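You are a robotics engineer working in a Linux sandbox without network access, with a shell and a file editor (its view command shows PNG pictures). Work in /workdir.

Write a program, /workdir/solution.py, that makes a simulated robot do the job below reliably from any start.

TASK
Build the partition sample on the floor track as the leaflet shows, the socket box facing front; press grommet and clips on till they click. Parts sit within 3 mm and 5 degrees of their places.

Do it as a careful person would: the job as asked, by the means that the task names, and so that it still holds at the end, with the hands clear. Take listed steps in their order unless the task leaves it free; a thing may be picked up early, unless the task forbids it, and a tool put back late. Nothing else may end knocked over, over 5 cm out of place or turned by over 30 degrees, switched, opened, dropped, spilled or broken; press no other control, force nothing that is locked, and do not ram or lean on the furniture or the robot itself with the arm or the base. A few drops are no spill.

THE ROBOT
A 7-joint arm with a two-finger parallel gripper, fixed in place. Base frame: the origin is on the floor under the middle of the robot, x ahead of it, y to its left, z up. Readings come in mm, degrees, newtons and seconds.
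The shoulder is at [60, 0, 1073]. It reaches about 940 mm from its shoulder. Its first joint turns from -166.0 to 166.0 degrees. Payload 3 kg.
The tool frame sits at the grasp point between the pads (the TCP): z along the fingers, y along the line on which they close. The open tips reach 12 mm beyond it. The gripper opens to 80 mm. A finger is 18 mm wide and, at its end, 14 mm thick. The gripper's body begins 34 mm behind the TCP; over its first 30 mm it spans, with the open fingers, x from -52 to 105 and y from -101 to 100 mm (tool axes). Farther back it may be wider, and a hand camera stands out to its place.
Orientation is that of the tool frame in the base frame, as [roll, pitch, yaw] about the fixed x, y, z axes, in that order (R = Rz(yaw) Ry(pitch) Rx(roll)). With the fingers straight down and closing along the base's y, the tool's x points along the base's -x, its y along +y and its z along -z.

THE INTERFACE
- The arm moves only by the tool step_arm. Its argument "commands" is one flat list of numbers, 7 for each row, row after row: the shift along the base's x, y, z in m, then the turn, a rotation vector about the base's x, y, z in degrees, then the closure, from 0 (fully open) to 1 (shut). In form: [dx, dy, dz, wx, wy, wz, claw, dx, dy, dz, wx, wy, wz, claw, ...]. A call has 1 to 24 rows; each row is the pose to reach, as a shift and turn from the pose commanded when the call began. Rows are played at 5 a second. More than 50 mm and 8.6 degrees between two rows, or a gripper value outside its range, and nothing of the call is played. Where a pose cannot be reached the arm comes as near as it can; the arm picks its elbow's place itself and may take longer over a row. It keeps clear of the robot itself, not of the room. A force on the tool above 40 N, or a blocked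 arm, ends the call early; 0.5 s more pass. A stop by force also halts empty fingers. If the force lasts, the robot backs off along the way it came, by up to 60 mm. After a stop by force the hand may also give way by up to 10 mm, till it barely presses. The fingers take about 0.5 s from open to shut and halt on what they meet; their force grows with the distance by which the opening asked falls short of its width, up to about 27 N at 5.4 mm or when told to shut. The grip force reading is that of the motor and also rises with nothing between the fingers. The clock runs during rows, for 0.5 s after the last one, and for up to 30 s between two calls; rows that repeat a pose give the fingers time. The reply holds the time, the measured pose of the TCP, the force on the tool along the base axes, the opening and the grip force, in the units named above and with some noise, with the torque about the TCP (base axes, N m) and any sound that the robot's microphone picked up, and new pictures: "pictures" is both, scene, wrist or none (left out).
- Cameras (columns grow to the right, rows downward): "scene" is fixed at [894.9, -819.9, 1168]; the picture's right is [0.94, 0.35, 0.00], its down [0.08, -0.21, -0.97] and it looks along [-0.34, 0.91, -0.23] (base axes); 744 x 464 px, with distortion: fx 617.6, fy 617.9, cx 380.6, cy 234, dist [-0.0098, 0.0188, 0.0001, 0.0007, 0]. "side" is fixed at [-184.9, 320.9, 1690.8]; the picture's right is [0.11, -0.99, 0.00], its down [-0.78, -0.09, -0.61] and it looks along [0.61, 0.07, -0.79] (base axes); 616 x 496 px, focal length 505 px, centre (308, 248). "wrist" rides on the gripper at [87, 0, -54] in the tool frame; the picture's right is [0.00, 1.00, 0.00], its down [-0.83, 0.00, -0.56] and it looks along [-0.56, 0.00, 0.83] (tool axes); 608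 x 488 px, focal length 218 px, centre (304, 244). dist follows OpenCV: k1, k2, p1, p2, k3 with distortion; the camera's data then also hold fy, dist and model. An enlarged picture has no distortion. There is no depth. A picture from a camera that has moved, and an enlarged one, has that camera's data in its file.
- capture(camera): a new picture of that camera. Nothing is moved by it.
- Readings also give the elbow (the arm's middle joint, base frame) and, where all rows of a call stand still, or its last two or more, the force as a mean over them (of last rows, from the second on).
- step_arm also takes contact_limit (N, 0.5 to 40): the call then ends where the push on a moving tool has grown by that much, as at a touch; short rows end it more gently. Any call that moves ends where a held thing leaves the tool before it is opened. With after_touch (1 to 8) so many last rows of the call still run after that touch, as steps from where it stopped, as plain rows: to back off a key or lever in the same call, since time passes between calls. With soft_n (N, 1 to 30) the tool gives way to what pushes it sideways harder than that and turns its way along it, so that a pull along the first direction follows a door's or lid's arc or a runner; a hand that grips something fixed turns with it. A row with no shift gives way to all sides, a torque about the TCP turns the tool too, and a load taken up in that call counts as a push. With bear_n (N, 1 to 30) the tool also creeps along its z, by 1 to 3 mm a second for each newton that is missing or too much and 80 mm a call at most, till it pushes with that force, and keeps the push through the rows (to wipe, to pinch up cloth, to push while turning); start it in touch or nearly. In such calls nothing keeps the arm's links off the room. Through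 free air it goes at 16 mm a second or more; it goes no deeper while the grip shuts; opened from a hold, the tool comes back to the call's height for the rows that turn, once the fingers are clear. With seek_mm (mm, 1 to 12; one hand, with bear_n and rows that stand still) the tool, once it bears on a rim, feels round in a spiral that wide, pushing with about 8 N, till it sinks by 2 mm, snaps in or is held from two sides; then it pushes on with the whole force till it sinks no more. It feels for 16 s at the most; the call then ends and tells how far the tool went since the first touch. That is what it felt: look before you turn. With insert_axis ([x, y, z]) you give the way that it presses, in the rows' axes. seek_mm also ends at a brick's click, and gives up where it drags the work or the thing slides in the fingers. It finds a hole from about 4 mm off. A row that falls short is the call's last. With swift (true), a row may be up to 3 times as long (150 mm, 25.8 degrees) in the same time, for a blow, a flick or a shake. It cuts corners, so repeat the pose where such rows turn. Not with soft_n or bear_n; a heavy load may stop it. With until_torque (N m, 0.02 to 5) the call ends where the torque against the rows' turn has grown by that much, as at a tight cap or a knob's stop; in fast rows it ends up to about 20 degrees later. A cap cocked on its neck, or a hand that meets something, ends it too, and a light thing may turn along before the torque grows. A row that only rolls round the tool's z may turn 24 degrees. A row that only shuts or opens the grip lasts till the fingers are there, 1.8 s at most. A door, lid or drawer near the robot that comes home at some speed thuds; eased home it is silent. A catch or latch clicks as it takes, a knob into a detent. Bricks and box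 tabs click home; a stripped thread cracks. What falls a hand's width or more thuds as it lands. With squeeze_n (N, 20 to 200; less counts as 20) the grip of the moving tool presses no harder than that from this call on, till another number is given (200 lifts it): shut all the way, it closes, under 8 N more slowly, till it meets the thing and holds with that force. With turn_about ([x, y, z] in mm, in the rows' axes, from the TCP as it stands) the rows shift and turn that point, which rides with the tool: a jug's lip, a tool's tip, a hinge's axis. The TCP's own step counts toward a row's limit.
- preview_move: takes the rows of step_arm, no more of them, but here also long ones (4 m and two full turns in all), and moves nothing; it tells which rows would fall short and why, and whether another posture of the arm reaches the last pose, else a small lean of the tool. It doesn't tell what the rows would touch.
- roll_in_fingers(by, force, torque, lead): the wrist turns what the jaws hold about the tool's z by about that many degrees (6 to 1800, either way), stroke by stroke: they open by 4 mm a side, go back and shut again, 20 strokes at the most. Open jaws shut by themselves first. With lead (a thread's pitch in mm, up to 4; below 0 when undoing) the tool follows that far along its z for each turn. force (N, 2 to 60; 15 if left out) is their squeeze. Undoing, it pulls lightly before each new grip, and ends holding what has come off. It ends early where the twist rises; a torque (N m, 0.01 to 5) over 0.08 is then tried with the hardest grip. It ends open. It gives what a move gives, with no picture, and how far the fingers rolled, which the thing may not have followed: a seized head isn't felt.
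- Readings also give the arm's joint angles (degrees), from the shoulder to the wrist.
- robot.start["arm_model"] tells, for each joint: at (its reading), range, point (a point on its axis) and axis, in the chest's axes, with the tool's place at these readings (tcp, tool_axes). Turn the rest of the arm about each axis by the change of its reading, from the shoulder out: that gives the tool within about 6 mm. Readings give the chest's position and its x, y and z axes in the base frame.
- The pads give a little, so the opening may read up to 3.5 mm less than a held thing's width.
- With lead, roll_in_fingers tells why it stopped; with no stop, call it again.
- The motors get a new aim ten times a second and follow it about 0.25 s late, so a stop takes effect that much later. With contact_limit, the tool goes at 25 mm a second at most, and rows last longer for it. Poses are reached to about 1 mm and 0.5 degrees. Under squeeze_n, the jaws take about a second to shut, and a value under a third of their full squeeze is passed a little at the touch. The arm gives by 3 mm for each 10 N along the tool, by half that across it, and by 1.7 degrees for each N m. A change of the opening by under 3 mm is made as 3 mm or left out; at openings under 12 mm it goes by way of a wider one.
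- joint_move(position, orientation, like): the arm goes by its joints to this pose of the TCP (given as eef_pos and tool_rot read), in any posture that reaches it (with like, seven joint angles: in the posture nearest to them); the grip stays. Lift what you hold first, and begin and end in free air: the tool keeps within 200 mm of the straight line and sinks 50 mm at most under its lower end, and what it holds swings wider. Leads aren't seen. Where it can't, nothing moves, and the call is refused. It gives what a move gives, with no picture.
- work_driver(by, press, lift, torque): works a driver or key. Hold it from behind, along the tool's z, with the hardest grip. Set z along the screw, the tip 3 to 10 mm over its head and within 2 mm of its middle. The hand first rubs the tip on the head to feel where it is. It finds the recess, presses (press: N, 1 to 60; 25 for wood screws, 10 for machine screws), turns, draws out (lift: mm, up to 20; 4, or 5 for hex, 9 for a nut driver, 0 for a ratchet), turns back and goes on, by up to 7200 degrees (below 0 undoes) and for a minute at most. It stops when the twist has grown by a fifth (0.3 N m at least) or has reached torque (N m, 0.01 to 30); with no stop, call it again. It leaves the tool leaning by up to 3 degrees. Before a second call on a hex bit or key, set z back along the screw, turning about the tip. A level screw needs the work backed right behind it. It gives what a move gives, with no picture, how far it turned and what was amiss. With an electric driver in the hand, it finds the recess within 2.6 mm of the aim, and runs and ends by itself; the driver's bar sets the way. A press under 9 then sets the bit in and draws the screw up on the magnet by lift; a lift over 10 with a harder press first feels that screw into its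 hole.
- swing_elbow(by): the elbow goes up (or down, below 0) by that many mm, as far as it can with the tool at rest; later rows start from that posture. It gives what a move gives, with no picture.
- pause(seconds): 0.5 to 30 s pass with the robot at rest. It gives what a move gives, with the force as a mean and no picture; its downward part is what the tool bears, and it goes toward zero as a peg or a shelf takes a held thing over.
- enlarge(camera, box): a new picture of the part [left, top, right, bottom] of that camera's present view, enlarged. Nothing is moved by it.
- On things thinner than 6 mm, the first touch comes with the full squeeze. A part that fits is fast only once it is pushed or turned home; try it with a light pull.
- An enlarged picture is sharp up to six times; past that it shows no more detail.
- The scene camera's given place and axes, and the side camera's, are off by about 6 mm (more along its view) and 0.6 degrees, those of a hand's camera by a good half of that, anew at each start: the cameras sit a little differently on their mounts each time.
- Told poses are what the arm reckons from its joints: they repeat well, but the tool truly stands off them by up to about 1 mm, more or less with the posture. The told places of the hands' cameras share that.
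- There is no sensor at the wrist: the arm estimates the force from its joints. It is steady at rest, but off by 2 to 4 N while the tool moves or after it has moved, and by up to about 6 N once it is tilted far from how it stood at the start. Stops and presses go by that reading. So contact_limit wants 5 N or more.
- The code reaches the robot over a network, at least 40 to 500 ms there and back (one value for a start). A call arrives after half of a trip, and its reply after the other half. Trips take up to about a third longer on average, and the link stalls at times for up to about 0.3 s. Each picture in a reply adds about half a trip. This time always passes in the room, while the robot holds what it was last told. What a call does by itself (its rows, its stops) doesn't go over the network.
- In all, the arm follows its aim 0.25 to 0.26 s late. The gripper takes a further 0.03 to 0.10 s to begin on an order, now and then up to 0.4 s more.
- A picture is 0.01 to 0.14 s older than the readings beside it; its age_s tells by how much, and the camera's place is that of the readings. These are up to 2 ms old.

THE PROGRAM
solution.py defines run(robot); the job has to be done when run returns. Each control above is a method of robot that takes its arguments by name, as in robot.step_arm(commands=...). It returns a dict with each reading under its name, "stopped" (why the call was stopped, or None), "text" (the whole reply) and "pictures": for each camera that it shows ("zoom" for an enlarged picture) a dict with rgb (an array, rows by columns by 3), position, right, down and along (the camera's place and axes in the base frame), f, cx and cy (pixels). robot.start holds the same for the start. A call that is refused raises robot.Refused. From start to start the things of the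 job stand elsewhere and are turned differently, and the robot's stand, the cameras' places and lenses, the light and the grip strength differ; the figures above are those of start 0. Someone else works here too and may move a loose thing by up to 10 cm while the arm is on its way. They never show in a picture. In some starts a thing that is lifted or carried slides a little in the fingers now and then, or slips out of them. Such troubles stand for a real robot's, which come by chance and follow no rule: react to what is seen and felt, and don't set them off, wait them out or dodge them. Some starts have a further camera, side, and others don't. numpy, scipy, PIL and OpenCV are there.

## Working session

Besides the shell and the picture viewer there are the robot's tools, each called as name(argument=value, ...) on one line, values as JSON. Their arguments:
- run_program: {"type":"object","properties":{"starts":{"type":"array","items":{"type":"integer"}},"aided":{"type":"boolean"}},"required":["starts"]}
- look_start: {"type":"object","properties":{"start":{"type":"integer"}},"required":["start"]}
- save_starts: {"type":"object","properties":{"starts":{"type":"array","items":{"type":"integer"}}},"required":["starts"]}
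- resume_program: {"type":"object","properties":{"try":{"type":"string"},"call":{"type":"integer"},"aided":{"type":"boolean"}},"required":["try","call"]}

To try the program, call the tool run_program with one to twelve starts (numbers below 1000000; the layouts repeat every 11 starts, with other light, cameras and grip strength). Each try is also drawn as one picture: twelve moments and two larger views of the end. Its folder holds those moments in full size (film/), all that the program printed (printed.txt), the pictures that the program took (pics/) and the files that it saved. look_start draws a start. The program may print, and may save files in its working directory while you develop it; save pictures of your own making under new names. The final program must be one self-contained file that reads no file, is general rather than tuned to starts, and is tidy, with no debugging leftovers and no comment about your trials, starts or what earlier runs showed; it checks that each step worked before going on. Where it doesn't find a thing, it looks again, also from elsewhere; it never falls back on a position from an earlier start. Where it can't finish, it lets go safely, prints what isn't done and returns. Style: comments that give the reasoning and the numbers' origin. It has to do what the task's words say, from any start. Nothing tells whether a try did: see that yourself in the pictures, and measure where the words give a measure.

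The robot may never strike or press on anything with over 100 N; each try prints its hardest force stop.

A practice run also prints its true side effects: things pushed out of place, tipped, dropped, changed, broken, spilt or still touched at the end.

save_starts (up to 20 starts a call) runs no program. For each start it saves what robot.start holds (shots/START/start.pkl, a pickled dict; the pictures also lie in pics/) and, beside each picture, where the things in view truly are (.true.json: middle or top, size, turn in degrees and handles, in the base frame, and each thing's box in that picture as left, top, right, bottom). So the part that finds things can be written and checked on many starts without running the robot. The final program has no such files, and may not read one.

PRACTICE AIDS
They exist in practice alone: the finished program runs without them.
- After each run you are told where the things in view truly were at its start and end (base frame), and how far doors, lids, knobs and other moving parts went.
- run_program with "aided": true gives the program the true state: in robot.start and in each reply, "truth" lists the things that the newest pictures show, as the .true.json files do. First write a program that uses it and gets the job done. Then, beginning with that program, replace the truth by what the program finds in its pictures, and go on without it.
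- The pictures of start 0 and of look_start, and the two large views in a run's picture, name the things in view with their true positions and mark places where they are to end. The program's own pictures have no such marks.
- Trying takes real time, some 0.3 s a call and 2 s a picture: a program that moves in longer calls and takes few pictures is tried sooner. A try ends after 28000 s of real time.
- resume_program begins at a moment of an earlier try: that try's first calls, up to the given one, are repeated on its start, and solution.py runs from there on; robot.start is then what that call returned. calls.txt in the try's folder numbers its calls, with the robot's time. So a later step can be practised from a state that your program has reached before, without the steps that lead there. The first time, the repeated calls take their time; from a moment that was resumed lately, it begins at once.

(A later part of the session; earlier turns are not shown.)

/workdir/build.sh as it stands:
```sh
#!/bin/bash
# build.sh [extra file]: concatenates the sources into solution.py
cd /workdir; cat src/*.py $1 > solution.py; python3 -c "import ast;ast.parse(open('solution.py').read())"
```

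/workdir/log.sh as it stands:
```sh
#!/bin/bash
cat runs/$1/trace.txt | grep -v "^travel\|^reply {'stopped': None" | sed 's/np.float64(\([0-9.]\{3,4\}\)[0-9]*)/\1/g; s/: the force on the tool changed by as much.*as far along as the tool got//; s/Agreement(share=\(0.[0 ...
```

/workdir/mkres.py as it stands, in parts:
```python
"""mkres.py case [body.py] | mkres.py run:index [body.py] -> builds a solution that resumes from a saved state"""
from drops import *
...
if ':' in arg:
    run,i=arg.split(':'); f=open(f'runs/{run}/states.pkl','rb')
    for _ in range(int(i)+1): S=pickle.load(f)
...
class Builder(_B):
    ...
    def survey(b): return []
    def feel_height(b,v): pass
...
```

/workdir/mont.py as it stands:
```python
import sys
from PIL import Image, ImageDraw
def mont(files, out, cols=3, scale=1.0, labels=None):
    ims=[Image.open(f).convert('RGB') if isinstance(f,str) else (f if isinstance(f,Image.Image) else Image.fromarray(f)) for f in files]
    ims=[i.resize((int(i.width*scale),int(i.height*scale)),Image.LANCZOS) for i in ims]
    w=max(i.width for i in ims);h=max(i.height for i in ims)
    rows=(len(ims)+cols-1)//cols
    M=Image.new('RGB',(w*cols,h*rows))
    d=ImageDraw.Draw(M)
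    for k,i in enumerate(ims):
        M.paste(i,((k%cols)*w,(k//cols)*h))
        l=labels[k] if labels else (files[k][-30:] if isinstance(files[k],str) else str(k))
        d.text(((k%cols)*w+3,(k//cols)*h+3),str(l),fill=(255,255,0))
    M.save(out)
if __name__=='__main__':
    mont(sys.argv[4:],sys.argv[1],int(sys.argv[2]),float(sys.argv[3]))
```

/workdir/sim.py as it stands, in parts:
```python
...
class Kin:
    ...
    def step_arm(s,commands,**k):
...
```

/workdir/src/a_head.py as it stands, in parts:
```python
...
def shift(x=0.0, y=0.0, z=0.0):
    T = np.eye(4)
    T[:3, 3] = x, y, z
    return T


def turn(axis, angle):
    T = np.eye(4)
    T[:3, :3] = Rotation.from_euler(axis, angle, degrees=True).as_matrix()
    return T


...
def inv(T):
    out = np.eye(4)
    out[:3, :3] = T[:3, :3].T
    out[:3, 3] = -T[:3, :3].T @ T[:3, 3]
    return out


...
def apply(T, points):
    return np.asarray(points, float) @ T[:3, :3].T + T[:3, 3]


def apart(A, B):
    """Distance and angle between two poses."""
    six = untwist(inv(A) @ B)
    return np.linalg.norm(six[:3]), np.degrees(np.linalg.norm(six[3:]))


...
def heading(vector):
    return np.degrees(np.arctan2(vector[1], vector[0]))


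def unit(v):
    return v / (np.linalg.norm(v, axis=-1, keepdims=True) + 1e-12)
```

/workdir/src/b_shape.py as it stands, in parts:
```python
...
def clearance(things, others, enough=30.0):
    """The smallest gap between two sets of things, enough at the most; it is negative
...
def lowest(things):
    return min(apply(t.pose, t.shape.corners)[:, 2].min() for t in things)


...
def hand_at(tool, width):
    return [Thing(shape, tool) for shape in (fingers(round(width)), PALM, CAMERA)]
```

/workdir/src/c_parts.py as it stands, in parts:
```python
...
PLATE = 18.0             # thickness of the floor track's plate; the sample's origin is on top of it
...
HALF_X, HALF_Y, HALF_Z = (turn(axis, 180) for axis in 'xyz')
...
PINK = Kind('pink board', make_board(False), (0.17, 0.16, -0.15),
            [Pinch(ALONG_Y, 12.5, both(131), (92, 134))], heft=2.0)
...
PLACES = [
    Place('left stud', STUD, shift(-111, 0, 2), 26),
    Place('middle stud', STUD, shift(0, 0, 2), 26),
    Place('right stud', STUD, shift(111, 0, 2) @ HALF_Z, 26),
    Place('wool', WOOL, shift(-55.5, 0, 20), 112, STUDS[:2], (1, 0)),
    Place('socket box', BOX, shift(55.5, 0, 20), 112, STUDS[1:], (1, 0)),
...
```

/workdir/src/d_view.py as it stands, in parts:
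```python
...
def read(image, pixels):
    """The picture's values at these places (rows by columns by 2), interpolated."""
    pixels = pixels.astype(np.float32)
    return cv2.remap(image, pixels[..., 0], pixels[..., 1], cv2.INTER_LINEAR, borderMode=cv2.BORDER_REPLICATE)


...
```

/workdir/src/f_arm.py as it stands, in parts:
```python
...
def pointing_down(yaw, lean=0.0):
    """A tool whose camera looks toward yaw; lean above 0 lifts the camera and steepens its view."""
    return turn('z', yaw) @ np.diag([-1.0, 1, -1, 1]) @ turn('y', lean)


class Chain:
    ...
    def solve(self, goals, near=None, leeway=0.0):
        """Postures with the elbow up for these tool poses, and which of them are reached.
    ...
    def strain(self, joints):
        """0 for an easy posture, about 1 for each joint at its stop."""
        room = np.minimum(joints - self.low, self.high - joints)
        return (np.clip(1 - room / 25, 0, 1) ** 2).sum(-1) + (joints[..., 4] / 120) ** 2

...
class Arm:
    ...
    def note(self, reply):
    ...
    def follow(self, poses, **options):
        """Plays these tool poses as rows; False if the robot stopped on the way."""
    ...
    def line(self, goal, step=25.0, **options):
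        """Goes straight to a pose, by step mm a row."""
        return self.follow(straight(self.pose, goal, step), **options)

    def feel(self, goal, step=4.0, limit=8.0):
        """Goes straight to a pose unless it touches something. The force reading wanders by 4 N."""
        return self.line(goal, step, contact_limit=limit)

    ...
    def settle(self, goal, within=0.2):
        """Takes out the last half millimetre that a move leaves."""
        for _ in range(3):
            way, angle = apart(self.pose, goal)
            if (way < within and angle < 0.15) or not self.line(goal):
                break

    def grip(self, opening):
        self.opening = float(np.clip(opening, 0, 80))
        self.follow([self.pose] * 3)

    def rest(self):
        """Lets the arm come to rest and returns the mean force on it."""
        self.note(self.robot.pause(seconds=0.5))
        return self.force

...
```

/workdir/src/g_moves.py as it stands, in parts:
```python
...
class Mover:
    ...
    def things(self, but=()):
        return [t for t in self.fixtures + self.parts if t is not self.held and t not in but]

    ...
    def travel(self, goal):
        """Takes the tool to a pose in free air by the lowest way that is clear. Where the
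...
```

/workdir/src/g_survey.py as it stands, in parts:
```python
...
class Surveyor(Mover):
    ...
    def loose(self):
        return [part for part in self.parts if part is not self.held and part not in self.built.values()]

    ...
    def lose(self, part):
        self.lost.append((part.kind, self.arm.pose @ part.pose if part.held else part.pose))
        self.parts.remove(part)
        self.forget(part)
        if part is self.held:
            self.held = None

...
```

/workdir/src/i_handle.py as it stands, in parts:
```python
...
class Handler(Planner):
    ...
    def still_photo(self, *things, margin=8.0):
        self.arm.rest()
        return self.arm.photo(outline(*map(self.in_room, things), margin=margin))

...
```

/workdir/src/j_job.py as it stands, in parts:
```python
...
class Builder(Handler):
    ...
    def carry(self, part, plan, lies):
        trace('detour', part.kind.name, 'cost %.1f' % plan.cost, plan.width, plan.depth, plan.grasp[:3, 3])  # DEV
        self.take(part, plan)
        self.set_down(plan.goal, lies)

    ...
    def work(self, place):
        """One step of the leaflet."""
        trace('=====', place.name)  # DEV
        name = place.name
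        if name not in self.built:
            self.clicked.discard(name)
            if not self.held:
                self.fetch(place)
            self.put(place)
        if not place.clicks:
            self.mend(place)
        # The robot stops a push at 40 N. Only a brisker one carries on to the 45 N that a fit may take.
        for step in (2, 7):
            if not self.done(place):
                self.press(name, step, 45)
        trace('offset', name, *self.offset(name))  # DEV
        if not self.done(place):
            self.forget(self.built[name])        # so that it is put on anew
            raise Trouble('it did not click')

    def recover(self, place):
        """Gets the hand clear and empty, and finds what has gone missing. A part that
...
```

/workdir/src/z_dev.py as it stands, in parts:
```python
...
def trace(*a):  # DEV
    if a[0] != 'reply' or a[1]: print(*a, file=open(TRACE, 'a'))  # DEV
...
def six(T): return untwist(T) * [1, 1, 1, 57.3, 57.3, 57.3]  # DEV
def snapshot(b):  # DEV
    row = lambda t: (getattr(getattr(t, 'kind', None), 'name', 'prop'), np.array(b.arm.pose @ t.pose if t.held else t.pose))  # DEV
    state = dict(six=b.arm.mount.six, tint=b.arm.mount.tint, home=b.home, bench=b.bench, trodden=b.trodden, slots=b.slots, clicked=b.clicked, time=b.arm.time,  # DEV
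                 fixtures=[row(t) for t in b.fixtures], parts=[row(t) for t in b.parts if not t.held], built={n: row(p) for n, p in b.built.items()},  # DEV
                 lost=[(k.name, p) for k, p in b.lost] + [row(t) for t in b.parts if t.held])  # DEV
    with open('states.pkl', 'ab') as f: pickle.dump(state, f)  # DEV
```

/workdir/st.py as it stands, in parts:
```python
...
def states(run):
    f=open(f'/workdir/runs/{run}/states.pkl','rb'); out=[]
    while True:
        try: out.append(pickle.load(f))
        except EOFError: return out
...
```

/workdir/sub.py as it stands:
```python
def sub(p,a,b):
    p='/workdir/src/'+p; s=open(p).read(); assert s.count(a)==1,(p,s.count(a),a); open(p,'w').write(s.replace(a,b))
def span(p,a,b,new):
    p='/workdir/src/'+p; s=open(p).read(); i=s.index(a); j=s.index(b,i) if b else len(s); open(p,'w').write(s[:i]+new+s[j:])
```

resume_program(try="016_start5", call=373, aided=true)

```text
start 5: the program ran to its end; ended at 860 s after 90 calls; force stops 0; side effects: none; picture: runs/028_start5/film.png
truly, at the start (base frame, mm): steel stud middle [37.0, 671.0, 805.0], turned -46.0 degrees; steel stud middle [161.0, 581.0, 805.0], turned 130.0 degrees; steel stud middle [406.0, 714.0, 805.0], turned 47.0 degrees; wool slab middle [632.0, 119.0, 793.0], turned -66.0 degrees; blue socket box middle [800.0, 156.0, 782.0], turned 179.0 degrees; head track middle [307.0, 353.0, 757.0], turned 126.0 degrees; white conduit middle [668.0, 173.0, 793.0], turned -135.0 degrees; green plasterboard middle [257.0, 646.0, 815.0], turned -45.0 degrees; pink plasterboard middle [302.0, 691.0, 815.0], turned -45.0 degrees; black grommet middle [605.0, 221.0, 748.0], turned 1.0 degrees; orange clip middle [446.0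, 163.0, 751.0], turned -138.0 degrees; orange clip middle [729.0, 35.0, 751.0], turned 140.0 degrees
truly, at the end (base frame, mm): steel stud middle [403.0, 489.0, 825.0], turned -45.0 degrees; steel stud middle [481.0, 411.0, 825.0], turned -45.0 degrees; steel stud middle [559.0, 332.0, 825.0], turned 135.0 degrees; wool slab middle [443.0, 450.0, 831.0], turned -45.0 degrees; blue socket box middle [519.0, 370.0, 820.0], turned -45.0 degrees; head track middle [259.0, 316.0, 757.0], turned 125.0 degrees; white conduit middle [659.0, 194.0, 811.0], turned -124.0 degrees; green plasterboard middle [222.0, 527.0, 757.0], turned -53.0 degrees; pink plasterboard middle [302.0, 691.0, 815.0], turned -45.0 degrees; black grommet middle [663.0, 256.0, 748.0], turned 3.0 degrees; orange clip middle [446.0, 163.0, 751.0], turned -138.0 degrees; orange clip middle [729.0, 35.0, 751.0], turned 140.0 degrees
```

```bash
cd /workdir && ./log.sh 028_start5 220
```

```text
hunt green board 0.23 [256.96 373.14 806.45] like 0.31
hunt green board 0.20 [265.25 388.3 815.1 ] like 0.32
hunt green board 0.19 [268.56 380.03 806.94] like 0.30
hunt green board 0.18 [259.15 401.11 807.03] like 0.28
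hunt green board 0.16 [269.96 409.95 814.69] like 0.26
fallen green board [(0.88, -1, 1, array([240., 542., 770.])), (0.88, -1, 1, array([240., 542., 770.])), (0.88, -1, 1, array([240., 542., 770.])), (0.2, -6, 21, array([278., 573., 832.])), (0.19, -5, 17, array([272., 569.
examine green board 0.88 [-263.3 -76.4 11.8] up [ 0.05 0.97 -0.24] low 1.1 [5, 6]
found green board [240.53 541.49 769.9 ] -50.14768698312456 [ 0.05 0.97 -0.24]
pick [0. 0.]
ready [(array([-264. , -76.4, 11.9]), 104, -50.0)]
pushed [-0.8 2.2 -0.2] [(array([-266.9, -94.8, 7.9]), 102, -51.0)]
pushed [-1.6 0.7 0.3] [(array([-266.9, -101.9, -1.1]), 90, -52.0)]
pushed [2.2 1. 0.4] [(array([-266.9, -101.9, -1.1]), 90, -52.0)]
hunt green board 0.24 [268.7 350.61 814.99] like 0.22
hunt green board 0.16 [276.52 364.92 806.73] like 0.27
hunt green board 0.14 [243.98 404.26 814.25] like 0.25
hunt green board 0.13 [209.44 441.69 814.47] like 0.27
fallen green board [(0.86, -1, 1, array([221., 526., 757.])), (0.86, -1, 1, array([221., 526., 757.])), (0.86, -1, 1, array([221., 526., 757.]))]
examine green board 0.91 [-265.75 -101.66 -1.06] up [ 0.08 1. -0.01] low 0.5 [11, 12]
found green board [220.93 525.35 757.07] -52.103669114808156 [ 0.08 1. -0.01]
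pick [0.73 0.73]
check [0.08 0.01 1. ]
reply {'out of reach, approached as far as the arm can': 'row 1'}
ready [(array([-266.9, -101.9, -1.1]), 91, -52.0)]
lifted [ 0.3 -0.6 -8.7] [(array([-266.2, -99.7, -1.1]), 91, -53.0)]
lifted [ 0.3 -1.1 -6.7] [(array([-266.2, -99.7, -1.1]), 91, -53.0)]
lifted 45 [ 0.9 -1.2 -6.4] [(array([-266.2, -99.7, -1.1]), 91, -53.0)] None
lifted 60 [ 1.9 -0.9 -7.1] [(array([-266.2, -99.7, -1.1]), 91, -53.0)] None
lifted 75 [ 0.3 -1.6 -6.6] [(array([-266.2, -99.7, -1.1]), 91, -53.0)] None
lifted 90 [ 0.3 -0.4 -4.8] [(array([-266.2, -99.7, -1.1]), 91, -53.0)] None
end [(array([-266.2, -99.7, -1.1]), 91, -53.0)]
```

View /workdir/runs/028_start5/film.png

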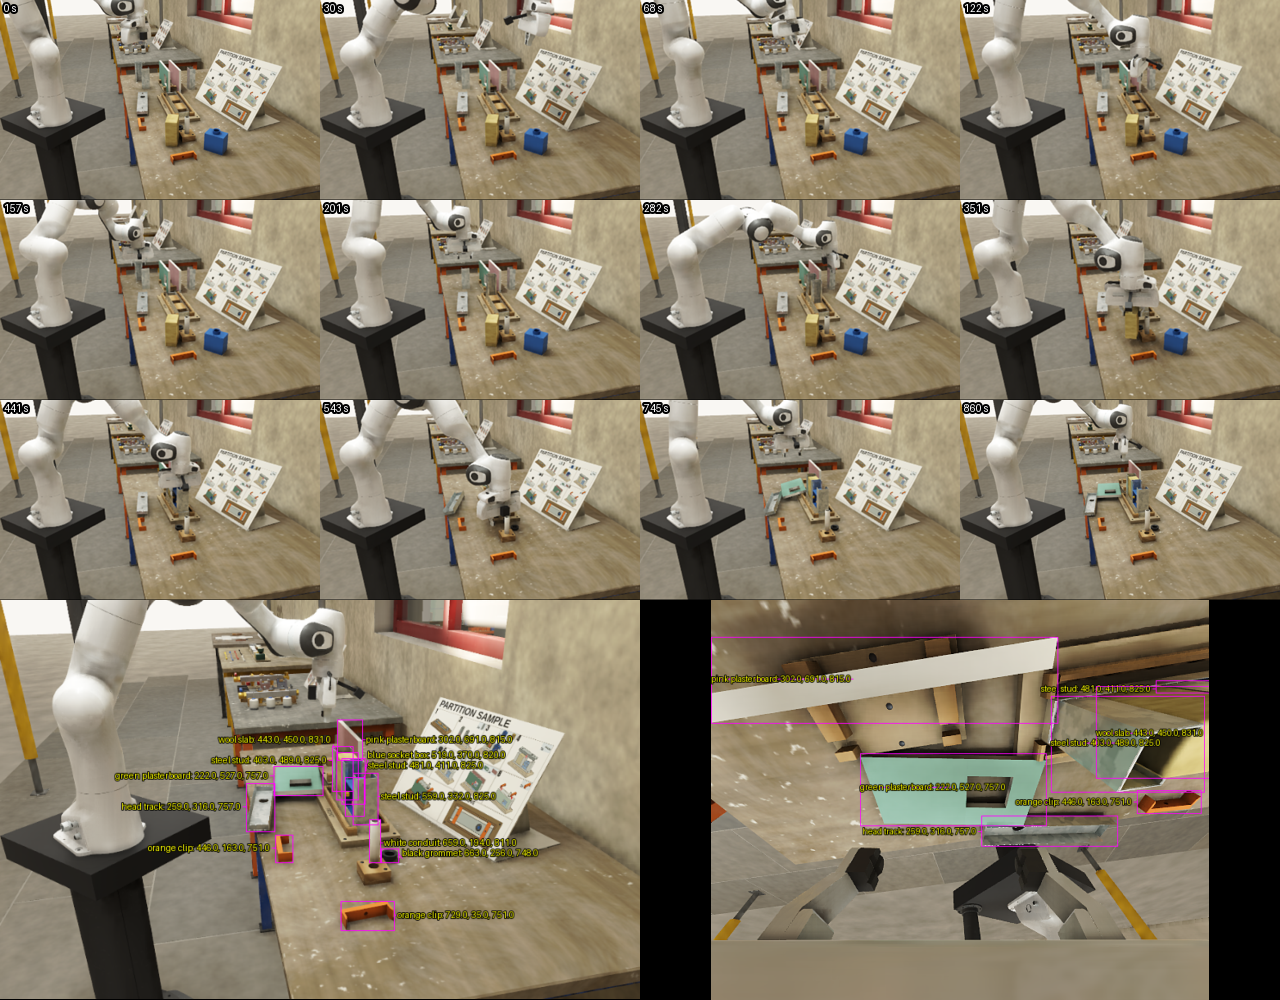

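```bash
cd /workdir && python3 - <<'E'
from sub import *
sub('z_dev.py',"def snapshot(b):  # DEV","def snapshot(b, file='states.pkl'):  # DEV")
sub('z_dev.py',"with open('states.pkl', 'ab')","with open(file, 'ab')")
sub('j_job.py',"trace('=====', place.name)  # DEV","trace('=====', place.name); snapshot(self, 'steps.pkl')  # DEV")
s=open('mkres.py').read()
s=s.replace("f=open(f'runs/{run}/states.pkl','rb')","f=open(f'runs/{run}/'+('steps' if i[0]=='s' else 'states')+'.pkl','rb'); i=i.lstrip('s')")
open('mkres.py','w').write(s)
E
cat > x_lay.py <<'E'

def lay(b,kind,u,v,toward):
    """stands a board at (u,v) and knocks it over"""
    arm=b.arm; board=[p for p in b.loose() if p.kind is kind][0]
    goal=b.home@shift(u,v,-PLATE)
    plan=b.plan(board,b.things([board]),[goal]); b.carry(board,plan,plan.goal)
    arm.grip(0); t=goal@shift(0,-toward*30,125)@pointing_down(0)
    if not b.chain.solve([t])[1][0]: t=t@HALF_Z
    b.travel(shift(z=40)@t); arm.line(t,10); arm.line(shift(*goal[:3,1]*toward*30)@t,3); arm.line(shift(z=60)@arm.pose,10)
    b.lose(board); b.recover(PLACES[0]); snapshot(b)
def run(robot):
    b=Builder(robot); b.feel_height(b.survey())
    for place in PLACES[:8]: b.work(place)
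    snapshot(b)
    lay(b,PINK,-330,-60,-1)
E
./build.sh x_lay.py
```

```text
(no output)
```

run_program(starts=[5], aided=true)

```text
start 5: the program ran to its end; ended at 757 s after 432 calls; force stops 0; side effects: none; picture: runs/029_start5/film.png
truly, at the start (base frame, mm): steel stud middle [37.0, 671.0, 805.0], turned -46.0 degrees; steel stud middle [161.0, 581.0, 805.0], turned 130.0 degrees; steel stud middle [406.0, 714.0, 805.0], turned 47.0 degrees; wool slab middle [632.0, 119.0, 793.0], turned -66.0 degrees; blue socket box middle [800.0, 156.0, 782.0], turned 179.0 degrees; head track middle [307.0, 353.0, 757.0], turned 126.0 degrees; white conduit middle [668.0, 173.0, 793.0], turned -135.0 degrees; green plasterboard middle [257.0, 646.0, 815.0], turned -45.0 degrees; pink plasterboard middle [302.0, 691.0, 815.0], turned -45.0 degrees; black grommet middle [605.0, 221.0, 748.0], turned 1.0 degrees; orange clip middle [446.0, 163.0, 751.0], turned -138.0 degrees; orange clip middle [729.0, 35.0, 751.0], turned 140.0 degrees
truly, at the end (base frame, mm): steel stud middle [402.0, 489.0, 825.0], turned -45.0 degrees; steel stud middle [481.0, 411.0, 825.0], turned -45.0 degrees; steel stud middle [560.0, 332.0, 825.0], turned 135.0 degrees; wool slab middle [442.0, 449.0, 831.0], turned -45.0 degrees; blue socket box middle [520.0, 371.0, 820.0], turned -45.0 degrees; head track middle [481.0, 411.0, 882.0], turned -45.0 degrees; white conduit middle [520.0, 371.0, 895.0], turned 4.0 degrees; green plasterboard middle [257.0, 646.0, 815.0], turned -45.0 degrees; pink plasterboard middle [150.0, 547.0, 746.0], turned -45.0 degrees; black grommet middle [520.0, 371.0, 893.0], turned 83.0 degrees; orange clip middle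 [446.0, 163.0, 751.0], turned -138.0 degrees; orange clip middle [729.0, 35.0, 751.0], turned 140.0 degrees
```

```bash
cd /workdir && ./log.sh 029_start5 200 | tail -12; cat > x_fric.py <<'E'
def run(robot):
    b=Builder(robot); arm=b.arm; board=[p for p in b.parts if p.kind is PINK][0]
    H=b.home
    def force(): return (inv(H)[:3,:3]@arm.rest()).round(1)
    def truth(): return [(apply(inv(H),t['centre']).round(1),t['tilt'],t['yaw']) for t in robot.capture(camera='wrist')['truth'] if 'pink' in t['name']]
    def tips(B,lean,flip,h=4):
        c=apply(B,(0,-6.25+h,134)); y=B[:3,0]; out=unit(np.cross(y,(0,0,1)))*np.sign(np.cross(y,(0,0,1))@(B[:3,2]-B[:3,1]))
        z=unit(np.cross(y,out)); z=z*-np.sign(z[2]); z=z*np.cos(np.radians(lean))-out*np.sin(np.radians(lean))
        y=y*flip; x=np.cross(y,z); T=shift(*c); T[:3,:3]=np.array([x,y,z]).T
        return T@shift(9*np.sign(x@out),0,-12)
    def ways():
        return [board.pose@w for w in board.kind.lookalikes if (board.pose@w)[2,1]>0]
    def pick(B,lean):
        ts=[tips(B,lean,f) for f in (1,-1)]; j,ok=b.chain.solve(ts); c=b.chain.strain(j)+100*~ok; trace('pick',c); return (1,-1)[int(c.argmin())]
    B=min(ways(),key=lambda B:B[:3,2]@H[:3,1]); f=pick(B,3); out=unit(B[:3,2]*(1,1,0))
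    heel=B@shift(y=-6.25); trace('heel',inv(H)@heel)
    def at(phi,slide,press=0): return shift(*-out*slide)@heel@turn('x',-phi)@shift(0,6.25,-press)
    t=shift(*out*6)@tips(B,3,f); arm.grip(80); b.travel(shift(z=50)@t); f0=force(); arm.feel(t); arm.settle(t); trace('ready',force()-f0,truth())
    arm.follow([tips(at(0,s),3,f) for s in (-3,0,3,5)]); trace('pushed',force()-f0,truth())
    arm.follow([tips(at(p,5+3*p),3,f) for p in np.linspace(.5,5,10)]); trace('lifted',force()-f0,truth())
    b.still_photo(board)
    arm.follow([tips(at(p,20+1*(p-5)),3,f) for p in np.linspace(6,15,10)]); trace('lifted',force()-f0,truth())
    b.still_photo(board)
    arm.follow([tips(at(p,30+.4*(p-15)),3,f) for p in np.linspace(16,30,8)]); trace('lifted',force()-f0,truth())
    b.still_photo(board)
    for lo in (30,45,60,75):
        arm.follow([tips(at(p,36,.06*(p-30)),3-(p-30)*.1,f) for p in np.linspace(lo+2.5,lo+15,6)]); trace('lifted',lo+15,force()-f0,truth(),arm.stopped)
    b.still_photo(board)
    arm.line(shift(z=10)@arm.pose,2); arm.line(shift(z=40)@arm.pose,10); trace('end',truth())
E
python3 mkres.py 029_start5:1 x_fric.py
```

```text
lies [-0.78 1.13 0.15 0. -0. 0.04]
confirm pink board [ 0.54 0.17 0.35 0.08 -0.09 -0.01] A(0.97 123/123) 0.66 78
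slide pink board 70 70
reply {'out of reach, approached as far as the arm can': 'row 1'}
hunt pink board 0.22 [220.62 585.06 814.55] like 0.23
hunt pink board 0.21 [230.89 574.79 814.85] like 0.22
hunt pink board 0.18 [175.79 629.92 814.75] like 0.22
hunt pink board 0.16 [ 74.7 712.76 813.99] like 0.25
hunt pink board 0.14 [ 99.8 696.09 814.53] like 0.21
fallen pink board [(0.89, 6, 0, array([151., 546., 746.])), (0.89, 6, 0, array([151., 546., 746.])), (0.89, 6, 0, array([151., 546., 746.])), (0.33, 6, 6, array([182., 575., 813.])), (0.27, 6, 15, arr
examine pink board 0.94 [-329.68 -136.5 -11.5 ] up [-0. 1. 0.] low 0.4 [83, 84]
found pink board [151.02 546.07 746.58] -44.96145250794569 [-0. 1. 0.]
try 029_start5 call 431
```

resume_program(try="029_start5", call=431, aided=true)

```text
start 5: the program ran to its end; ended at 812 s after 46 calls; force stops 0; side effects: none; picture: runs/030_start5/film.png
truly, at the start (base frame, mm): steel stud middle [37.0, 671.0, 805.0], turned -46.0 degrees; steel stud middle [161.0, 581.0, 805.0], turned 130.0 degrees; steel stud middle [406.0, 714.0, 805.0], turned 47.0 degrees; wool slab middle [632.0, 119.0, 793.0], turned -66.0 degrees; blue socket box middle [800.0, 156.0, 782.0], turned 179.0 degrees; head track middle [307.0, 353.0, 757.0], turned 126.0 degrees; white conduit middle [668.0, 173.0, 793.0], turned -135.0 degrees; green plasterboard middle [257.0, 646.0, 815.0], turned -45.0 degrees; pink plasterboard middle [302.0, 691.0, 815.0], turned -45.0 degrees; black grommet middle [605.0, 221.0, 748.0], turned 1.0 degrees; orange clip middle [446.0, 163.0, 751.0], turned -138.0 degrees; orange clip middle [729.0, 35.0, 751.0], turned 140.0 degrees
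truly, at the end (base frame, mm): steel stud middle [402.0, 489.0, 825.0], turned -45.0 degrees; steel stud middle [481.0, 411.0, 825.0], turned -45.0 degrees; steel stud middle [560.0, 332.0, 825.0], turned 135.0 degrees; wool slab middle [442.0, 449.0, 831.0], turned -45.0 degrees; blue socket box middle [520.0, 371.0, 820.0], turned -45.0 degrees; head track middle [481.0, 411.0, 882.0], turned -45.0 degrees; white conduit middle [520.0, 371.0, 895.0], turned 4.0 degrees; green plasterboard middle [257.0, 646.0, 815.0], turned -45.0 degrees; pink plasterboard middle [161.0, 558.0, 746.0], turned -45.0 degrees; black grommet middle [520.0, 371.0, 893.0], turned 83.0 degrees; orange clip middle [446.0, 163.0, 751.0], turned -138.0 degrees; orange clip middle [729.0, 35.0, 751.0], turned 140.0 degrees
```

```bash
cd /workdir && ./log.sh 030_start5 200
```

```text
pick [0.84 0.84]
heel [[ 1. -0. 0. -329.71]
 [ 0. 0. -1. -69.5 ]
 [ 0. 1. 0. -17.83]
 [ 0. 0. 0. 1. ]]
ready [-2.6 -0.5 -1.6] [(array([-331.1, -136.6, -12.1]), 90, -45.0)]
pushed [-4.7 -1.1 -0.8] [(array([-331.1, -130.9, -12.1]), 90, -45.0)]
lifted [-3.7 -0.8 -2. ] [(array([-331.1, -121. , -12.1]), 90, -45.0)]
lifted [-3.5 1.1 -1.5] [(array([-331.1, -121. , -12.1]), 90, -45.0)]
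lifted [-1.3 -1.1 -0.1] [(array([-331.1, -121. , -12.1]), 90, -45.0)]
lifted 45 [-3. 0.4 -2. ] [(array([-331.1, -121. , -12.1]), 90, -45.0)] None
lifted 60 [-3. -2.4 -1.5] [(array([-331.1, -121. , -12.1]), 90, -45.0)] None
lifted 75 [-2.5 -0.1 -1.2] [(array([-331.1, -121. , -12.1]), 90, -45.0)] None
lifted 90 [-1.4 -1.4 -0.4] [(array([-331.1, -121. , -12.1]), 90, -45.0)] None
end [(array([-331.1, -121. , -12.1]), 90, -45.0)]
```

```bash
cd /workdir && ls runs | tail -4 && cat > x_fric.py <<'E'
def run(robot):
    b=Builder(robot); arm=b.arm; board=[p for p in b.parts if p.kind is PINK][0]
    H=b.home; trace('rack',[apply(inv(H),t.pose[:3,3]) for t in b.fixtures])
    def force(): return (inv(H)[:3,:3]@arm.rest()).round(1)
    def truth(): return [(apply(inv(H),t['centre']).round(1),t['tilt'],t['yaw']) for t in robot.capture(camera='wrist')['truth'] if 'pink' in t['name']]
    def tips(B,lean,flip,h=4):
        c=apply(B,(0,-6.25+h,134)); y=B[:3,0]; out=unit(np.cross(y,(0,0,1)))*np.sign(np.cross(y,(0,0,1))@(B[:3,2]-B[:3,1]))
        z=unit(np.cross(y,out)); z=z*-np.sign(z[2]); z=z*np.cos(np.radians(lean))-out*np.sin(np.radians(lean))
        y=y*flip; x=np.cross(y,z); T=shift(*c); T[:3,:3]=np.array([x,y,z]).T
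        return T@shift(9*np.sign(x@out),0,-12)
    def ways():
        return [board.pose@w for w in board.kind.lookalikes if (board.pose@w)[2,1]>0]
    def pick(B,lean):
        ts=[tips(B,lean,f) for f in (1,-1)]; j,ok=b.chain.solve(ts); c=b.chain.strain(j)+100*~ok; trace('pick',c); return (1,-1)[int(c.argmin())]
    B=min(ways(),key=lambda B:B[:3,2]@H[:3,1]); f=pick(B,3); out=unit(B[:3,2]*(1,1,0))
    t=shift(*out*6)@tips(B,3,f); arm.grip(80); b.travel(shift(z=50)@t); f0=force(); arm.feel(t); arm.settle(t); trace('ready',force()-f0,truth())
    t0=tips(B,3,f); arm.feel(shift(*-out*80)@t0,4,10); way=(t0[:3,3]-arm.pose[:3,3])@out; trace('pushed',way,arm.stopped,force()-f0,truth())
    heel=shift(*-out*way)@B@shift(y=6.25)
    def at(phi,press=0): return heel@turn('x',-phi)@shift(0,-6.25,-press)
    for lo in (0,15,30,45,60,75):
        ok=arm.follow([tips(at(p,1.5),3-p*.07,f) for p in np.linspace(lo+2.5,lo+15,6)]); trace('lifted',lo+15,force()-f0,truth(),arm.stopped)
        b.still_photo(board)
        if not ok: break
    arm.line(shift(z=10)@arm.pose,2); arm.line(shift(z=40)@arm.pose,10); trace('end',truth())
E
python3 mkres.py 029_start5:1 x_fric.py
```

```text
027_start84
028_start5
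029_start5
030_start5
try 029_start5 call 431
```

```bash
cd /workdir && python3 - <<'E'
s=open('x_fric.py').read()
s=s.replace("heel=shift(*-out*way)@B@shift(y=6.25)","heel=shift(*-out*way)@B@shift(y=-6.25)")
s=s.replace("return heel@turn('x',-phi)@shift(0,-6.25,-press)","return shift(*out*min(8*np.tan(np.radians(min(phi,80))),12.5*np.sin(np.radians(phi))))@heel@turn('x',-phi)@shift(0,6.25,-press)")
s=s.replace("at(p,1.5)","at(p,.5+p/60)")
open('x_fric.py','w').write(s)
E
python3 mkres.py 029_start5:1 x_fric.py
```

```text
try 029_start5 call 431
```

resume_program(try="029_start5", call=431, aided=true)

```text
start 5: the program ran to its end; ended at 812 s after 47 calls; force stops 0; side effects: none; picture: runs/031_start5/film.png
truly, at the start (base frame, mm): steel stud middle [37.0, 671.0, 805.0], turned -46.0 degrees; steel stud middle [161.0, 581.0, 805.0], turned 130.0 degrees; steel stud middle [406.0, 714.0, 805.0], turned 47.0 degrees; wool slab middle [632.0, 119.0, 793.0], turned -66.0 degrees; blue socket box middle [800.0, 156.0, 782.0], turned 179.0 degrees; head track middle [307.0, 353.0, 757.0], turned 126.0 degrees; white conduit middle [668.0, 173.0, 793.0], turned -135.0 degrees; green plasterboard middle [257.0, 646.0, 815.0], turned -45.0 degrees; pink plasterboard middle [302.0, 691.0, 815.0], turned -45.0 degrees; black grommet middle [605.0, 221.0, 748.0], turned 1.0 degrees; orange clip middle [446.0, 163.0, 751.0], turned -138.0 degrees; orange clip middle [729.0, 35.0, 751.0], turned 140.0 degrees
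truly, at the end (base frame, mm): steel stud middle [402.0, 489.0, 825.0], turned -45.0 degrees; steel stud middle [481.0, 411.0, 825.0], turned -45.0 degrees; steel stud middle [560.0, 332.0, 825.0], turned 135.0 degrees; wool slab middle [442.0, 449.0, 831.0], turned -45.0 degrees; blue socket box middle [520.0, 371.0, 820.0], turned -45.0 degrees; head track middle [481.0, 411.0, 882.0], turned -45.0 degrees; white conduit middle [520.0, 371.0, 895.0], turned 4.0 degrees; green plasterboard middle [257.0, 646.0, 815.0], turned -45.0 degrees; pink plasterboard middle [189.0, 586.0, 746.0], turned -45.0 degrees; black grommet middle [520.0, 371.0, 893.0], turned 83.0 degrees; orange clip middle [446.0, 163.0, 751.0], turned -138.0 degrees; orange clip middle [729.0, 35.0, 751.0], turned 140.0 degrees
```

```bash
cd /workdir && ./log.sh 031_start5 260
```

```text
rack [array([-0.35, -0.04, 0.16]), array([ 79.88, 276.89, -14.12]), array([ 79.88, 276.89, -14.12]), array([-325.17, 40.09, -17.78]), array([300.29, -34.75, -17.99])]
pick [0.84 0.84]
ready [-2.4 -0.2 -0.8] [(array([-331.1, -136.6, -12.1]), 90, -45.0)]
reply {'stopped': "stopped in row 18"}
pushed 54.563418958307615 stopped in row 18 [-2.8 -0.7 -1.7] [(array([-331. , -81.4, -12. ]), 90, -45.0)]
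lifted 15 [-2.9 -1. -0.9] [(array([-331. , -81.4, -12. ]), 90, -45.0)] None
lifted 30 [-2.3 -0.2 -0.2] [(array([-331. , -81.4, -12. ]), 90, -45.0)] None
lifted 45 [-2.3 -1. -0.5] [(array([-331. , -81.4, -12. ]), 90, -45.0)] None
lifted 60 [-4.5 0. -1.1] [(array([-331. , -81.4, -12. ]), 90, -45.0)] None
lifted 75 [-2.8 -0.4 -0.5] [(array([-331. , -81.4, -12. ]), 90, -45.0)] None
lifted 90 [-1.9 -0.9 -0.7] [(array([-331. , -81.4, -12. ]), 90, -45.0)] None
end [(array([-331. , -81.4, -12. ]), 90, -45.0)]
```

```bash
cd /workdir && python3 - <<'E'
s=open('x_fric.py').read()
a=s.index("    for lo in (0,15"); e=s.index("    arm.line(shift(z=10)")
s=s[:a]+"""    ok=arm.follow([tips(at(p,2.5+p/60),3-p*.07,f) for p in np.r_[0,0,2,np.linspace(5,90,21)]]); trace('lifted',force()-f0,truth(),arm.stopped,apart(arm.pose,tips(at(90),-3.3,f)))
    b.still_photo(board)
"""+s[e:]
open('x_fric.py','w').write(s)
E
python3 mkres.py 029_start5:1 x_fric.py
```

```text
try 029_start5 call 431
```

resume_program(try="029_start5", call=431, aided=true)

```text
start 5: the program ran to its end; ended at 791 s after 22 calls; force stops 0; side effects: none; picture: runs/032_start5/film.png
truly, at the start (base frame, mm): steel stud middle [37.0, 671.0, 805.0], turned -46.0 degrees; steel stud middle [161.0, 581.0, 805.0], turned 130.0 degrees; steel stud middle [406.0, 714.0, 805.0], turned 47.0 degrees; wool slab middle [632.0, 119.0, 793.0], turned -66.0 degrees; blue socket box middle [800.0, 156.0, 782.0], turned 179.0 degrees; head track middle [307.0, 353.0, 757.0], turned 126.0 degrees; white conduit middle [668.0, 173.0, 793.0], turned -135.0 degrees; green plasterboard middle [257.0, 646.0, 815.0], turned -45.0 degrees; pink plasterboard middle [302.0, 691.0, 815.0], turned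 -45.0 degrees; black grommet middle [605.0, 221.0, 748.0], turned 1.0 degrees; orange clip middle [446.0, 163.0, 751.0], turned -138.0 degrees; orange clip middle [729.0, 35.0, 751.0], turned 140.0 degrees
truly, at the end (base frame, mm): steel stud middle [402.0, 489.0, 825.0], turned -45.0 degrees; steel stud middle [481.0, 411.0, 825.0], turned -45.0 degrees; steel stud middle [560.0, 332.0, 825.0], turned 135.0 degrees; wool slab middle [442.0, 449.0, 831.0], turned -45.0 degrees; blue socket box middle [520.0, 371.0, 820.0], turned -45.0 degrees; head track middle [481.0, 411.0, 882.0], turned -45.0 degrees; white conduit middle [520.0, 371.0, 895.0], turned 4.0 degrees; green plasterboard middle [257.0, 646.0, 815.0], turned -45.0 degrees; pink plasterboard middle [189.0, 586.0, 746.0], turned -45.0 degrees; black grommet middle [520.0, 371.0, 893.0], turned 83.0 degrees; orange clip middle [446.0, 163.0, 751.0], turned -138.0 degrees; orange clip middle [729.0, 35.0, 751.0], turned 140.0 degrees
```

```bash
cd /workdir && ./log.sh 032_start5 260
```

```text
rack [array([-0.35, -0.04, 0.16]), array([ 79.88, 276.89, -14.12]), array([ 79.88, 276.89, -14.12]), array([-325.17, 40.09, -17.78]), array([300.29, -34.75, -17.99])]
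pick [0.84 0.84]
ready [-2.4 -0.2 -0.8] [(array([-331.1, -136.6, -12.1]), 90, -45.0)]
reply {'stopped': "stopped in row 18"}
pushed 54.563418958307615 stopped in row 18 [-2.8 -0.7 -1.7] [(array([-331. , -81.4, -12. ]), 90, -45.0)]
lifted [-3.2 1. 0. ] [(array([-331. , -81.4, -12. ]), 90, -45.0)] None (4.20, 0.16)
end [(array([-331. , -81.4, -12. ]), 90, -45.0)]
```

```bash
cd /workdir && python3 - <<'E'
s=open('x_fric.py').read()
a=s.index("    ok=arm.follow([tips(at(p,2.5"); e=s.index("    arm.line(shift(z=10)")
s=s[:a]+"""    def step(o,z):
        arm.note(robot.step_arm(commands=[*(-out*o/1000+(0,0,z/1000)),0,0,0,0]*1)); trace('step',o,z,force()-f0,apply(inv(H),apply(arm.pose,(0,0,12))),truth(),arm.stopped)
    for k in range(4): step(1,0)
    b.still_photo(board)
    for k in range(8): step(0,2)
    b.still_photo(board)
"""+s[e:]
open('x_fric2.py','w').write(s)
E
python3 mkres.py 029_start5:1 x_fric2.py
```

```text
try 029_start5 call 431
```

resume_program(try="029_start5", call=431, aided=true)

```text
start 5: the program ran to its end; ended at 814 s after 57 calls; force stops 0; side effects: none; picture: runs/033_start5/film.png
truly, at the start (base frame, mm): steel stud middle [37.0, 671.0, 805.0], turned -46.0 degrees; steel stud middle [161.0, 581.0, 805.0], turned 130.0 degrees; steel stud middle [406.0, 714.0, 805.0], turned 47.0 degrees; wool slab middle [632.0, 119.0, 793.0], turned -66.0 degrees; blue socket box middle [800.0, 156.0, 782.0], turned 179.0 degrees; head track middle [307.0, 353.0, 757.0], turned 126.0 degrees; white conduit middle [668.0, 173.0, 793.0], turned -135.0 degrees; green plasterboard middle [257.0, 646.0, 815.0], turned -45.0 degrees; pink plasterboard middle [302.0, 691.0, 815.0], turned -45.0 degrees; black grommet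 middle [605.0, 221.0, 748.0], turned 1.0 degrees; orange clip middle [446.0, 163.0, 751.0], turned -138.0 degrees; orange clip middle [729.0, 35.0, 751.0], turned 140.0 degrees
truly, at the end (base frame, mm): steel stud middle [402.0, 489.0, 825.0], turned -45.0 degrees; steel stud middle [481.0, 411.0, 825.0], turned -45.0 degrees; steel stud middle [560.0, 332.0, 825.0], turned 135.0 degrees; wool slab middle [442.0, 449.0, 831.0], turned -45.0 degrees; blue socket box middle [520.0, 371.0, 820.0], turned -45.0 degrees; head track middle [481.0, 411.0, 882.0], turned -45.0 degrees; white conduit middle [520.0, 371.0, 895.0], turned 4.0 degrees; green plasterboard middle [257.0, 646.0, 815.0], turned -45.0 degrees; pink plasterboard middle [189.0, 586.0, 746.0], turned -45.0 degrees; black grommet middle [520.0, 371.0, 893.0], turned 83.0 degrees; orange clip middle [446.0, 163.0, 751.0], turned -138.0 degrees; orange clip middle [729.0, 35.0, 751.0], turned 140.0 degrees
```

```bash
cd /workdir && ./log.sh 033_start5 260
```

```text
rack [array([-0.35, -0.04, 0.16]), array([ 79.88, 276.89, -14.12]), array([ 79.88, 276.89, -14.12]), array([-325.17, 40.09, -17.78]), array([300.29, -34.75, -17.99])]
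pick [0.84 0.84]
ready [-1.9 -0.7 -1.4] [(array([-331.1, -136.6, -12.1]), 90, -45.0)]
reply {'stopped': "stopped in row 18"}
pushed 54.63379634848724 stopped in row 18 [-2.6 -1.2 -2.1] [(array([-331. , -81.4, -12. ]), 90, -45.0)]
step 1 0 [-2.7 -3.6 -2.2] [-329.55 -157.89 -15.08] [(array([-331. , -81.4, -12. ]), 90, -45.0)] None
step 1 0 [-2.9 -5.4 -2.5] [-329.83 -157.91 -14.89] [(array([-331. , -81.4, -12. ]), 90, -45.0)] None
step 1 0 [-2.6 -7.7 -2.1] [-330.32 -157.72 -15.09] [(array([-331. , -81.4, -12. ]), 90, -45.0)] None
step 1 0 [ -2.9 -10.1 -2. ] [-330.02 -157.72 -15.09] [(array([-331. , -81.4, -12. ]), 90, -45.0)] None
step 0 2 [ -2.9 -10.3 -2.2] [-329.88 -157.75 -13.79] [(array([-331. , -81.4, -12. ]), 90, -45.0)] None
step 0 2 [ -2.7 -10.2 -2.5] [-330.16 -157.89 -11.59] [(array([-331. , -81.4, -12. ]), 90, -45.0)] None
step 0 2 [ -3.4 -10.3 -2.5] [-329.88 -157.75 -9.49] [(array([-331. , -81.4, -12. ]), 90, -45.0)] None
step 0 2 [ -3.3 -10.9 -2.9] [-330.24 -157.82 -7.49] [(array([-331. , -81.4, -12. ]), 90, -45.0)] None
step 0 2 [-2.4 -0.9 -1.2] [-329.83 -153.92 -4.58] [(array([-331. , -81.4, -12. ]), 90, -45.0)] None
step 0 2 [-2.9 -0.9 -1.3] [-329.83 -153.78 -2.28] [(array([-331. , -81.4, -12. ]), 90, -45.0)] None
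step 0 2 [-2.4 -1. -1.3] [-329.76 -154. -0.48] [(array([-331. , -81.4, -12. ]), 90, -45.0)] None
step 0 2 [-2.6 -1.1 -1.5] [-329.76 -154. 0.92] [(array([-331. , -81.4, -12. ]), 90, -45.0)] None
end [(array([-331. , -81.4, -12. ]), 90, -45.0)]
```

```bash
cd /workdir && cat > x_fric.py <<'E'
def run(robot):
    b=Builder(robot); arm=b.arm; board=[p for p in b.parts if p.kind is PINK][0]
    H=b.home
    def force(): return (inv(H)[:3,:3]@arm.rest()).round(1)
    def truth(): return [(apply(inv(H),t['centre']).round(1),t['tilt'],t['yaw']) for t in robot.capture(camera='wrist')['truth'] if 'pink' in t['name']]
    B=min([board.pose@w for w in board.kind.lookalikes if (board.pose@w)[2,1]>0],key=lambda B:B[:3,2]@H[:3,1]); out=unit(B[:3,2]*(1,1,0))
    def tips(B,tilt,flip,h=5):
        c=apply(B,(0,-6.25+h,134))
        return shift(*c)@pointing_down(heading(out)+90)@turn('x',-tilt)@shift(0,40,-12)@turn('z',flip)
    ts=[tips(B,12,f) for f in (0,180)]; j,ok=b.chain.solve(ts); c=b.chain.strain(j)+100*~ok; f=(0,180)[int(c.argmin())]
    t=shift(*out*6)@tips(B,12,f); trace('pick',c,apply(inv(H)@t,[(0,y,12) for y in (-54,-40,40,54)]))
    assert lowest(hand_at(t,80))>b.bench+1 and clearance(hand_at(t,80),[board])>2
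    arm.grip(80); b.travel(shift(z=50)@t); f0=force(); arm.feel(t); arm.settle(t); trace('ready',force()-f0,truth())
    def at(phi,slide,press=0): return shift(*-out*slide)@B@shift(y=-6.25)@turn('x',-phi)@shift(0,6.25,-press)
    arm.follow([tips(at(0,s),12,f) for s in (-3,0,3,5)]+[tips(at(p,5+3*p),12,f) for p in np.linspace(.5,5,10)]); trace('lifted',force()-f0,truth())
    arm.line(shift(*out*10)@arm.pose,5); arm.line(shift(*out*6)@tips(at(0,10),12,f),5)
    t0=tips(B,12,f); arm.feel(shift(*-out*80)@t0,4,10); way=(t0[:3,3]-arm.pose[:3,3])@out; trace('pushed',way,arm.stopped,force()-f0,truth())
    def step(o,z):
        arm.note(robot.step_arm(commands=[*(-out*o/1000+(0,0,z/1000)),0,0,0,0]*1)); trace('step',o,z,force()-f0,apply(inv(H),apply(arm.pose,(0,0,12))),truth(),arm.stopped)
    for k in range(2): step(2,0)
    b.still_photo(board)
    for k in range(8): step(0,3)
    b.still_photo(board)
    arm.line(shift(z=10)@arm.pose,2); arm.line(shift(z=40)@arm.pose,10); trace('end',truth())
E
python3 mkres.py 029_start5:1 x_fric.py; python3 -c "
from dev import *
T=pointing_down(90)@turn('x',-12)@shift(0,40,-12); print(apply(T,[(0,y,12) for y in (-54,-40,40,54)]).round(1),T[:3,2])"
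```

```text
try 029_start5 call 431
[[ 13.7  -0.   -2.9]
 [  0.    0.    0. ]
 [-78.3   0.   16.6]
 [-91.9   0.   19.5]] [-0.21  0.   -0.98]
```

resume_program(try="029_start5", call=431, aided=true)

```text
start 5: the program ran to its end; ended at 815 s after 56 calls; force stops 0; side effects: none; picture: runs/034_start5/film.png
truly, at the start (base frame, mm): steel stud middle [37.0, 671.0, 805.0], turned -46.0 degrees; steel stud middle [161.0, 581.0, 805.0], turned 130.0 degrees; steel stud middle [406.0, 714.0, 805.0], turned 47.0 degrees; wool slab middle [632.0, 119.0, 793.0], turned -66.0 degrees; blue socket box middle [800.0, 156.0, 782.0], turned 179.0 degrees; head track middle [307.0, 353.0, 757.0], turned 126.0 degrees; white conduit middle [668.0, 173.0, 793.0], turned -135.0 degrees; green plasterboard middle [257.0, 646.0, 815.0], turned -45.0 degrees; pink plasterboard middle [302.0, 691.0, 815.0], turned -45.0 degrees; black grommet middle [605.0, 221.0, 748.0], turned 1.0 degrees; orange clip middle [446.0, 163.0, 751.0], turned -138.0 degrees; orange clip middle [729.0, 35.0, 751.0], turned 140.0 degrees
truly, at the end (base frame, mm): steel stud middle [402.0, 489.0, 825.0], turned -45.0 degrees; steel stud middle [481.0, 411.0, 825.0], turned -45.0 degrees; steel stud middle [560.0, 332.0, 825.0], turned 135.0 degrees; wool slab middle [442.0, 449.0, 831.0], turned -45.0 degrees; blue socket box middle [520.0, 371.0, 820.0], turned -45.0 degrees; head track middle [481.0, 411.0, 882.0], turned -45.0 degrees; white conduit middle [520.0, 371.0, 895.0], turned 4.0 degrees; green plasterboard middle [257.0, 646.0, 815.0], turned -45.0 degrees; pink plasterboard middle [188.0, 585.0, 746.0], turned -45.0 degrees; black grommet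 middle [520.0, 371.0, 893.0], turned 83.0 degrees; orange clip middle [446.0, 163.0, 751.0], turned -138.0 degrees; orange clip middle [729.0, 35.0, 751.0], turned 140.0 degrees
```

```bash
cd /workdir && ./log.sh 034_start5 260
```

```text
pick [102.48 1.11] [[-329.7 -117.57 6.94]
 [-329.69 -131.26 4.02]
 [-329.65 -209.5 -12.68]
 [-329.64 -223.19 -15.6 ]]
ready [ 0.9 0.9 -1.6] [(array([-331.1, -136.6, -12.1]), 90, -45.0)]
lifted [-1. -2. -1.2] [(array([-331.1, -121. , -12.1]), 90, -45.0)]
reply {'stopped': "stopped in row 15"}
pushed 54.700463516324675 stopped in row 15 [-1. -1.8 -1.5] [(array([-331. , -81.4, -12. ]), 90, -45.0)]
step 2 0 [-1.6 -6.1 -1. ] [-329.69 -109.66 -4.62] [(array([-331. , -81.4, -12. ]), 90, -45.0)] None
step 2 0 [ 0.2 -10.8 0.5] [-329.66 -109.6 -4.94] [(array([-331. , -81.4, -12. ]), 90, -45.0)] None
step 0 3 [ -0.5 -10.1 -3.7] [-329.66 -109.84 -3.33] [(array([-331. , -81.4, -11. ]), 89, -45.0)] None
step 0 3 [ 0.4 -10.2 -3.9] [-329.73 -109.78 0.17] [(array([-331. , -81.4, -9. ]), 88, -45.0)] None
step 0 3 [ 1.7 -9.6 -3.6] [-329.74 -109.5 3.27] [(array([-331. , -81.4, -8. ]), 87, -45.0)] None
step 0 3 [ 0.9 -8.4 -4.2] [-329.6 -109.5 5.27] [(array([-331. , -81.4, -7. ]), 86, -45.0)] None
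step 0 3 [-1.8 -7.8 -4.4] [-329.54 -109.29 8.67] [(array([-331. , -81.4, -5. ]), 84, -45.0)] None
step 0 3 [-1.6 -6.4 -4.9] [-329.64 -108.9 12.58] [(array([-331.1, -81.4, -3. ]), 83, -45.0)] None
step 0 3 [-1.5 -6.5 -4.6] [-329.71 -108.4 15.88] [(array([-331.1, -81.4, -1. ]), 81, -45.0)] None
step 0 3 [-2.2 -7.5 -4.8] [-329.35 -108.19 18.48] [(array([-331.1, -81.4, -0. ]), 80, -45.0)] None
end [(array([-331. , -82.8, -12. ]), 90, -45.0)]
```

```bash
cd /workdir && python3 - <<'E'
import cv2,numpy as np
ims=[cv2.imread(f'runs/{r}/film.png')[600:] for r in ('014_start48','017_start54')]
cv2.imwrite('v/a.png',np.vstack(ims))
E
```

```text
(no output)
```

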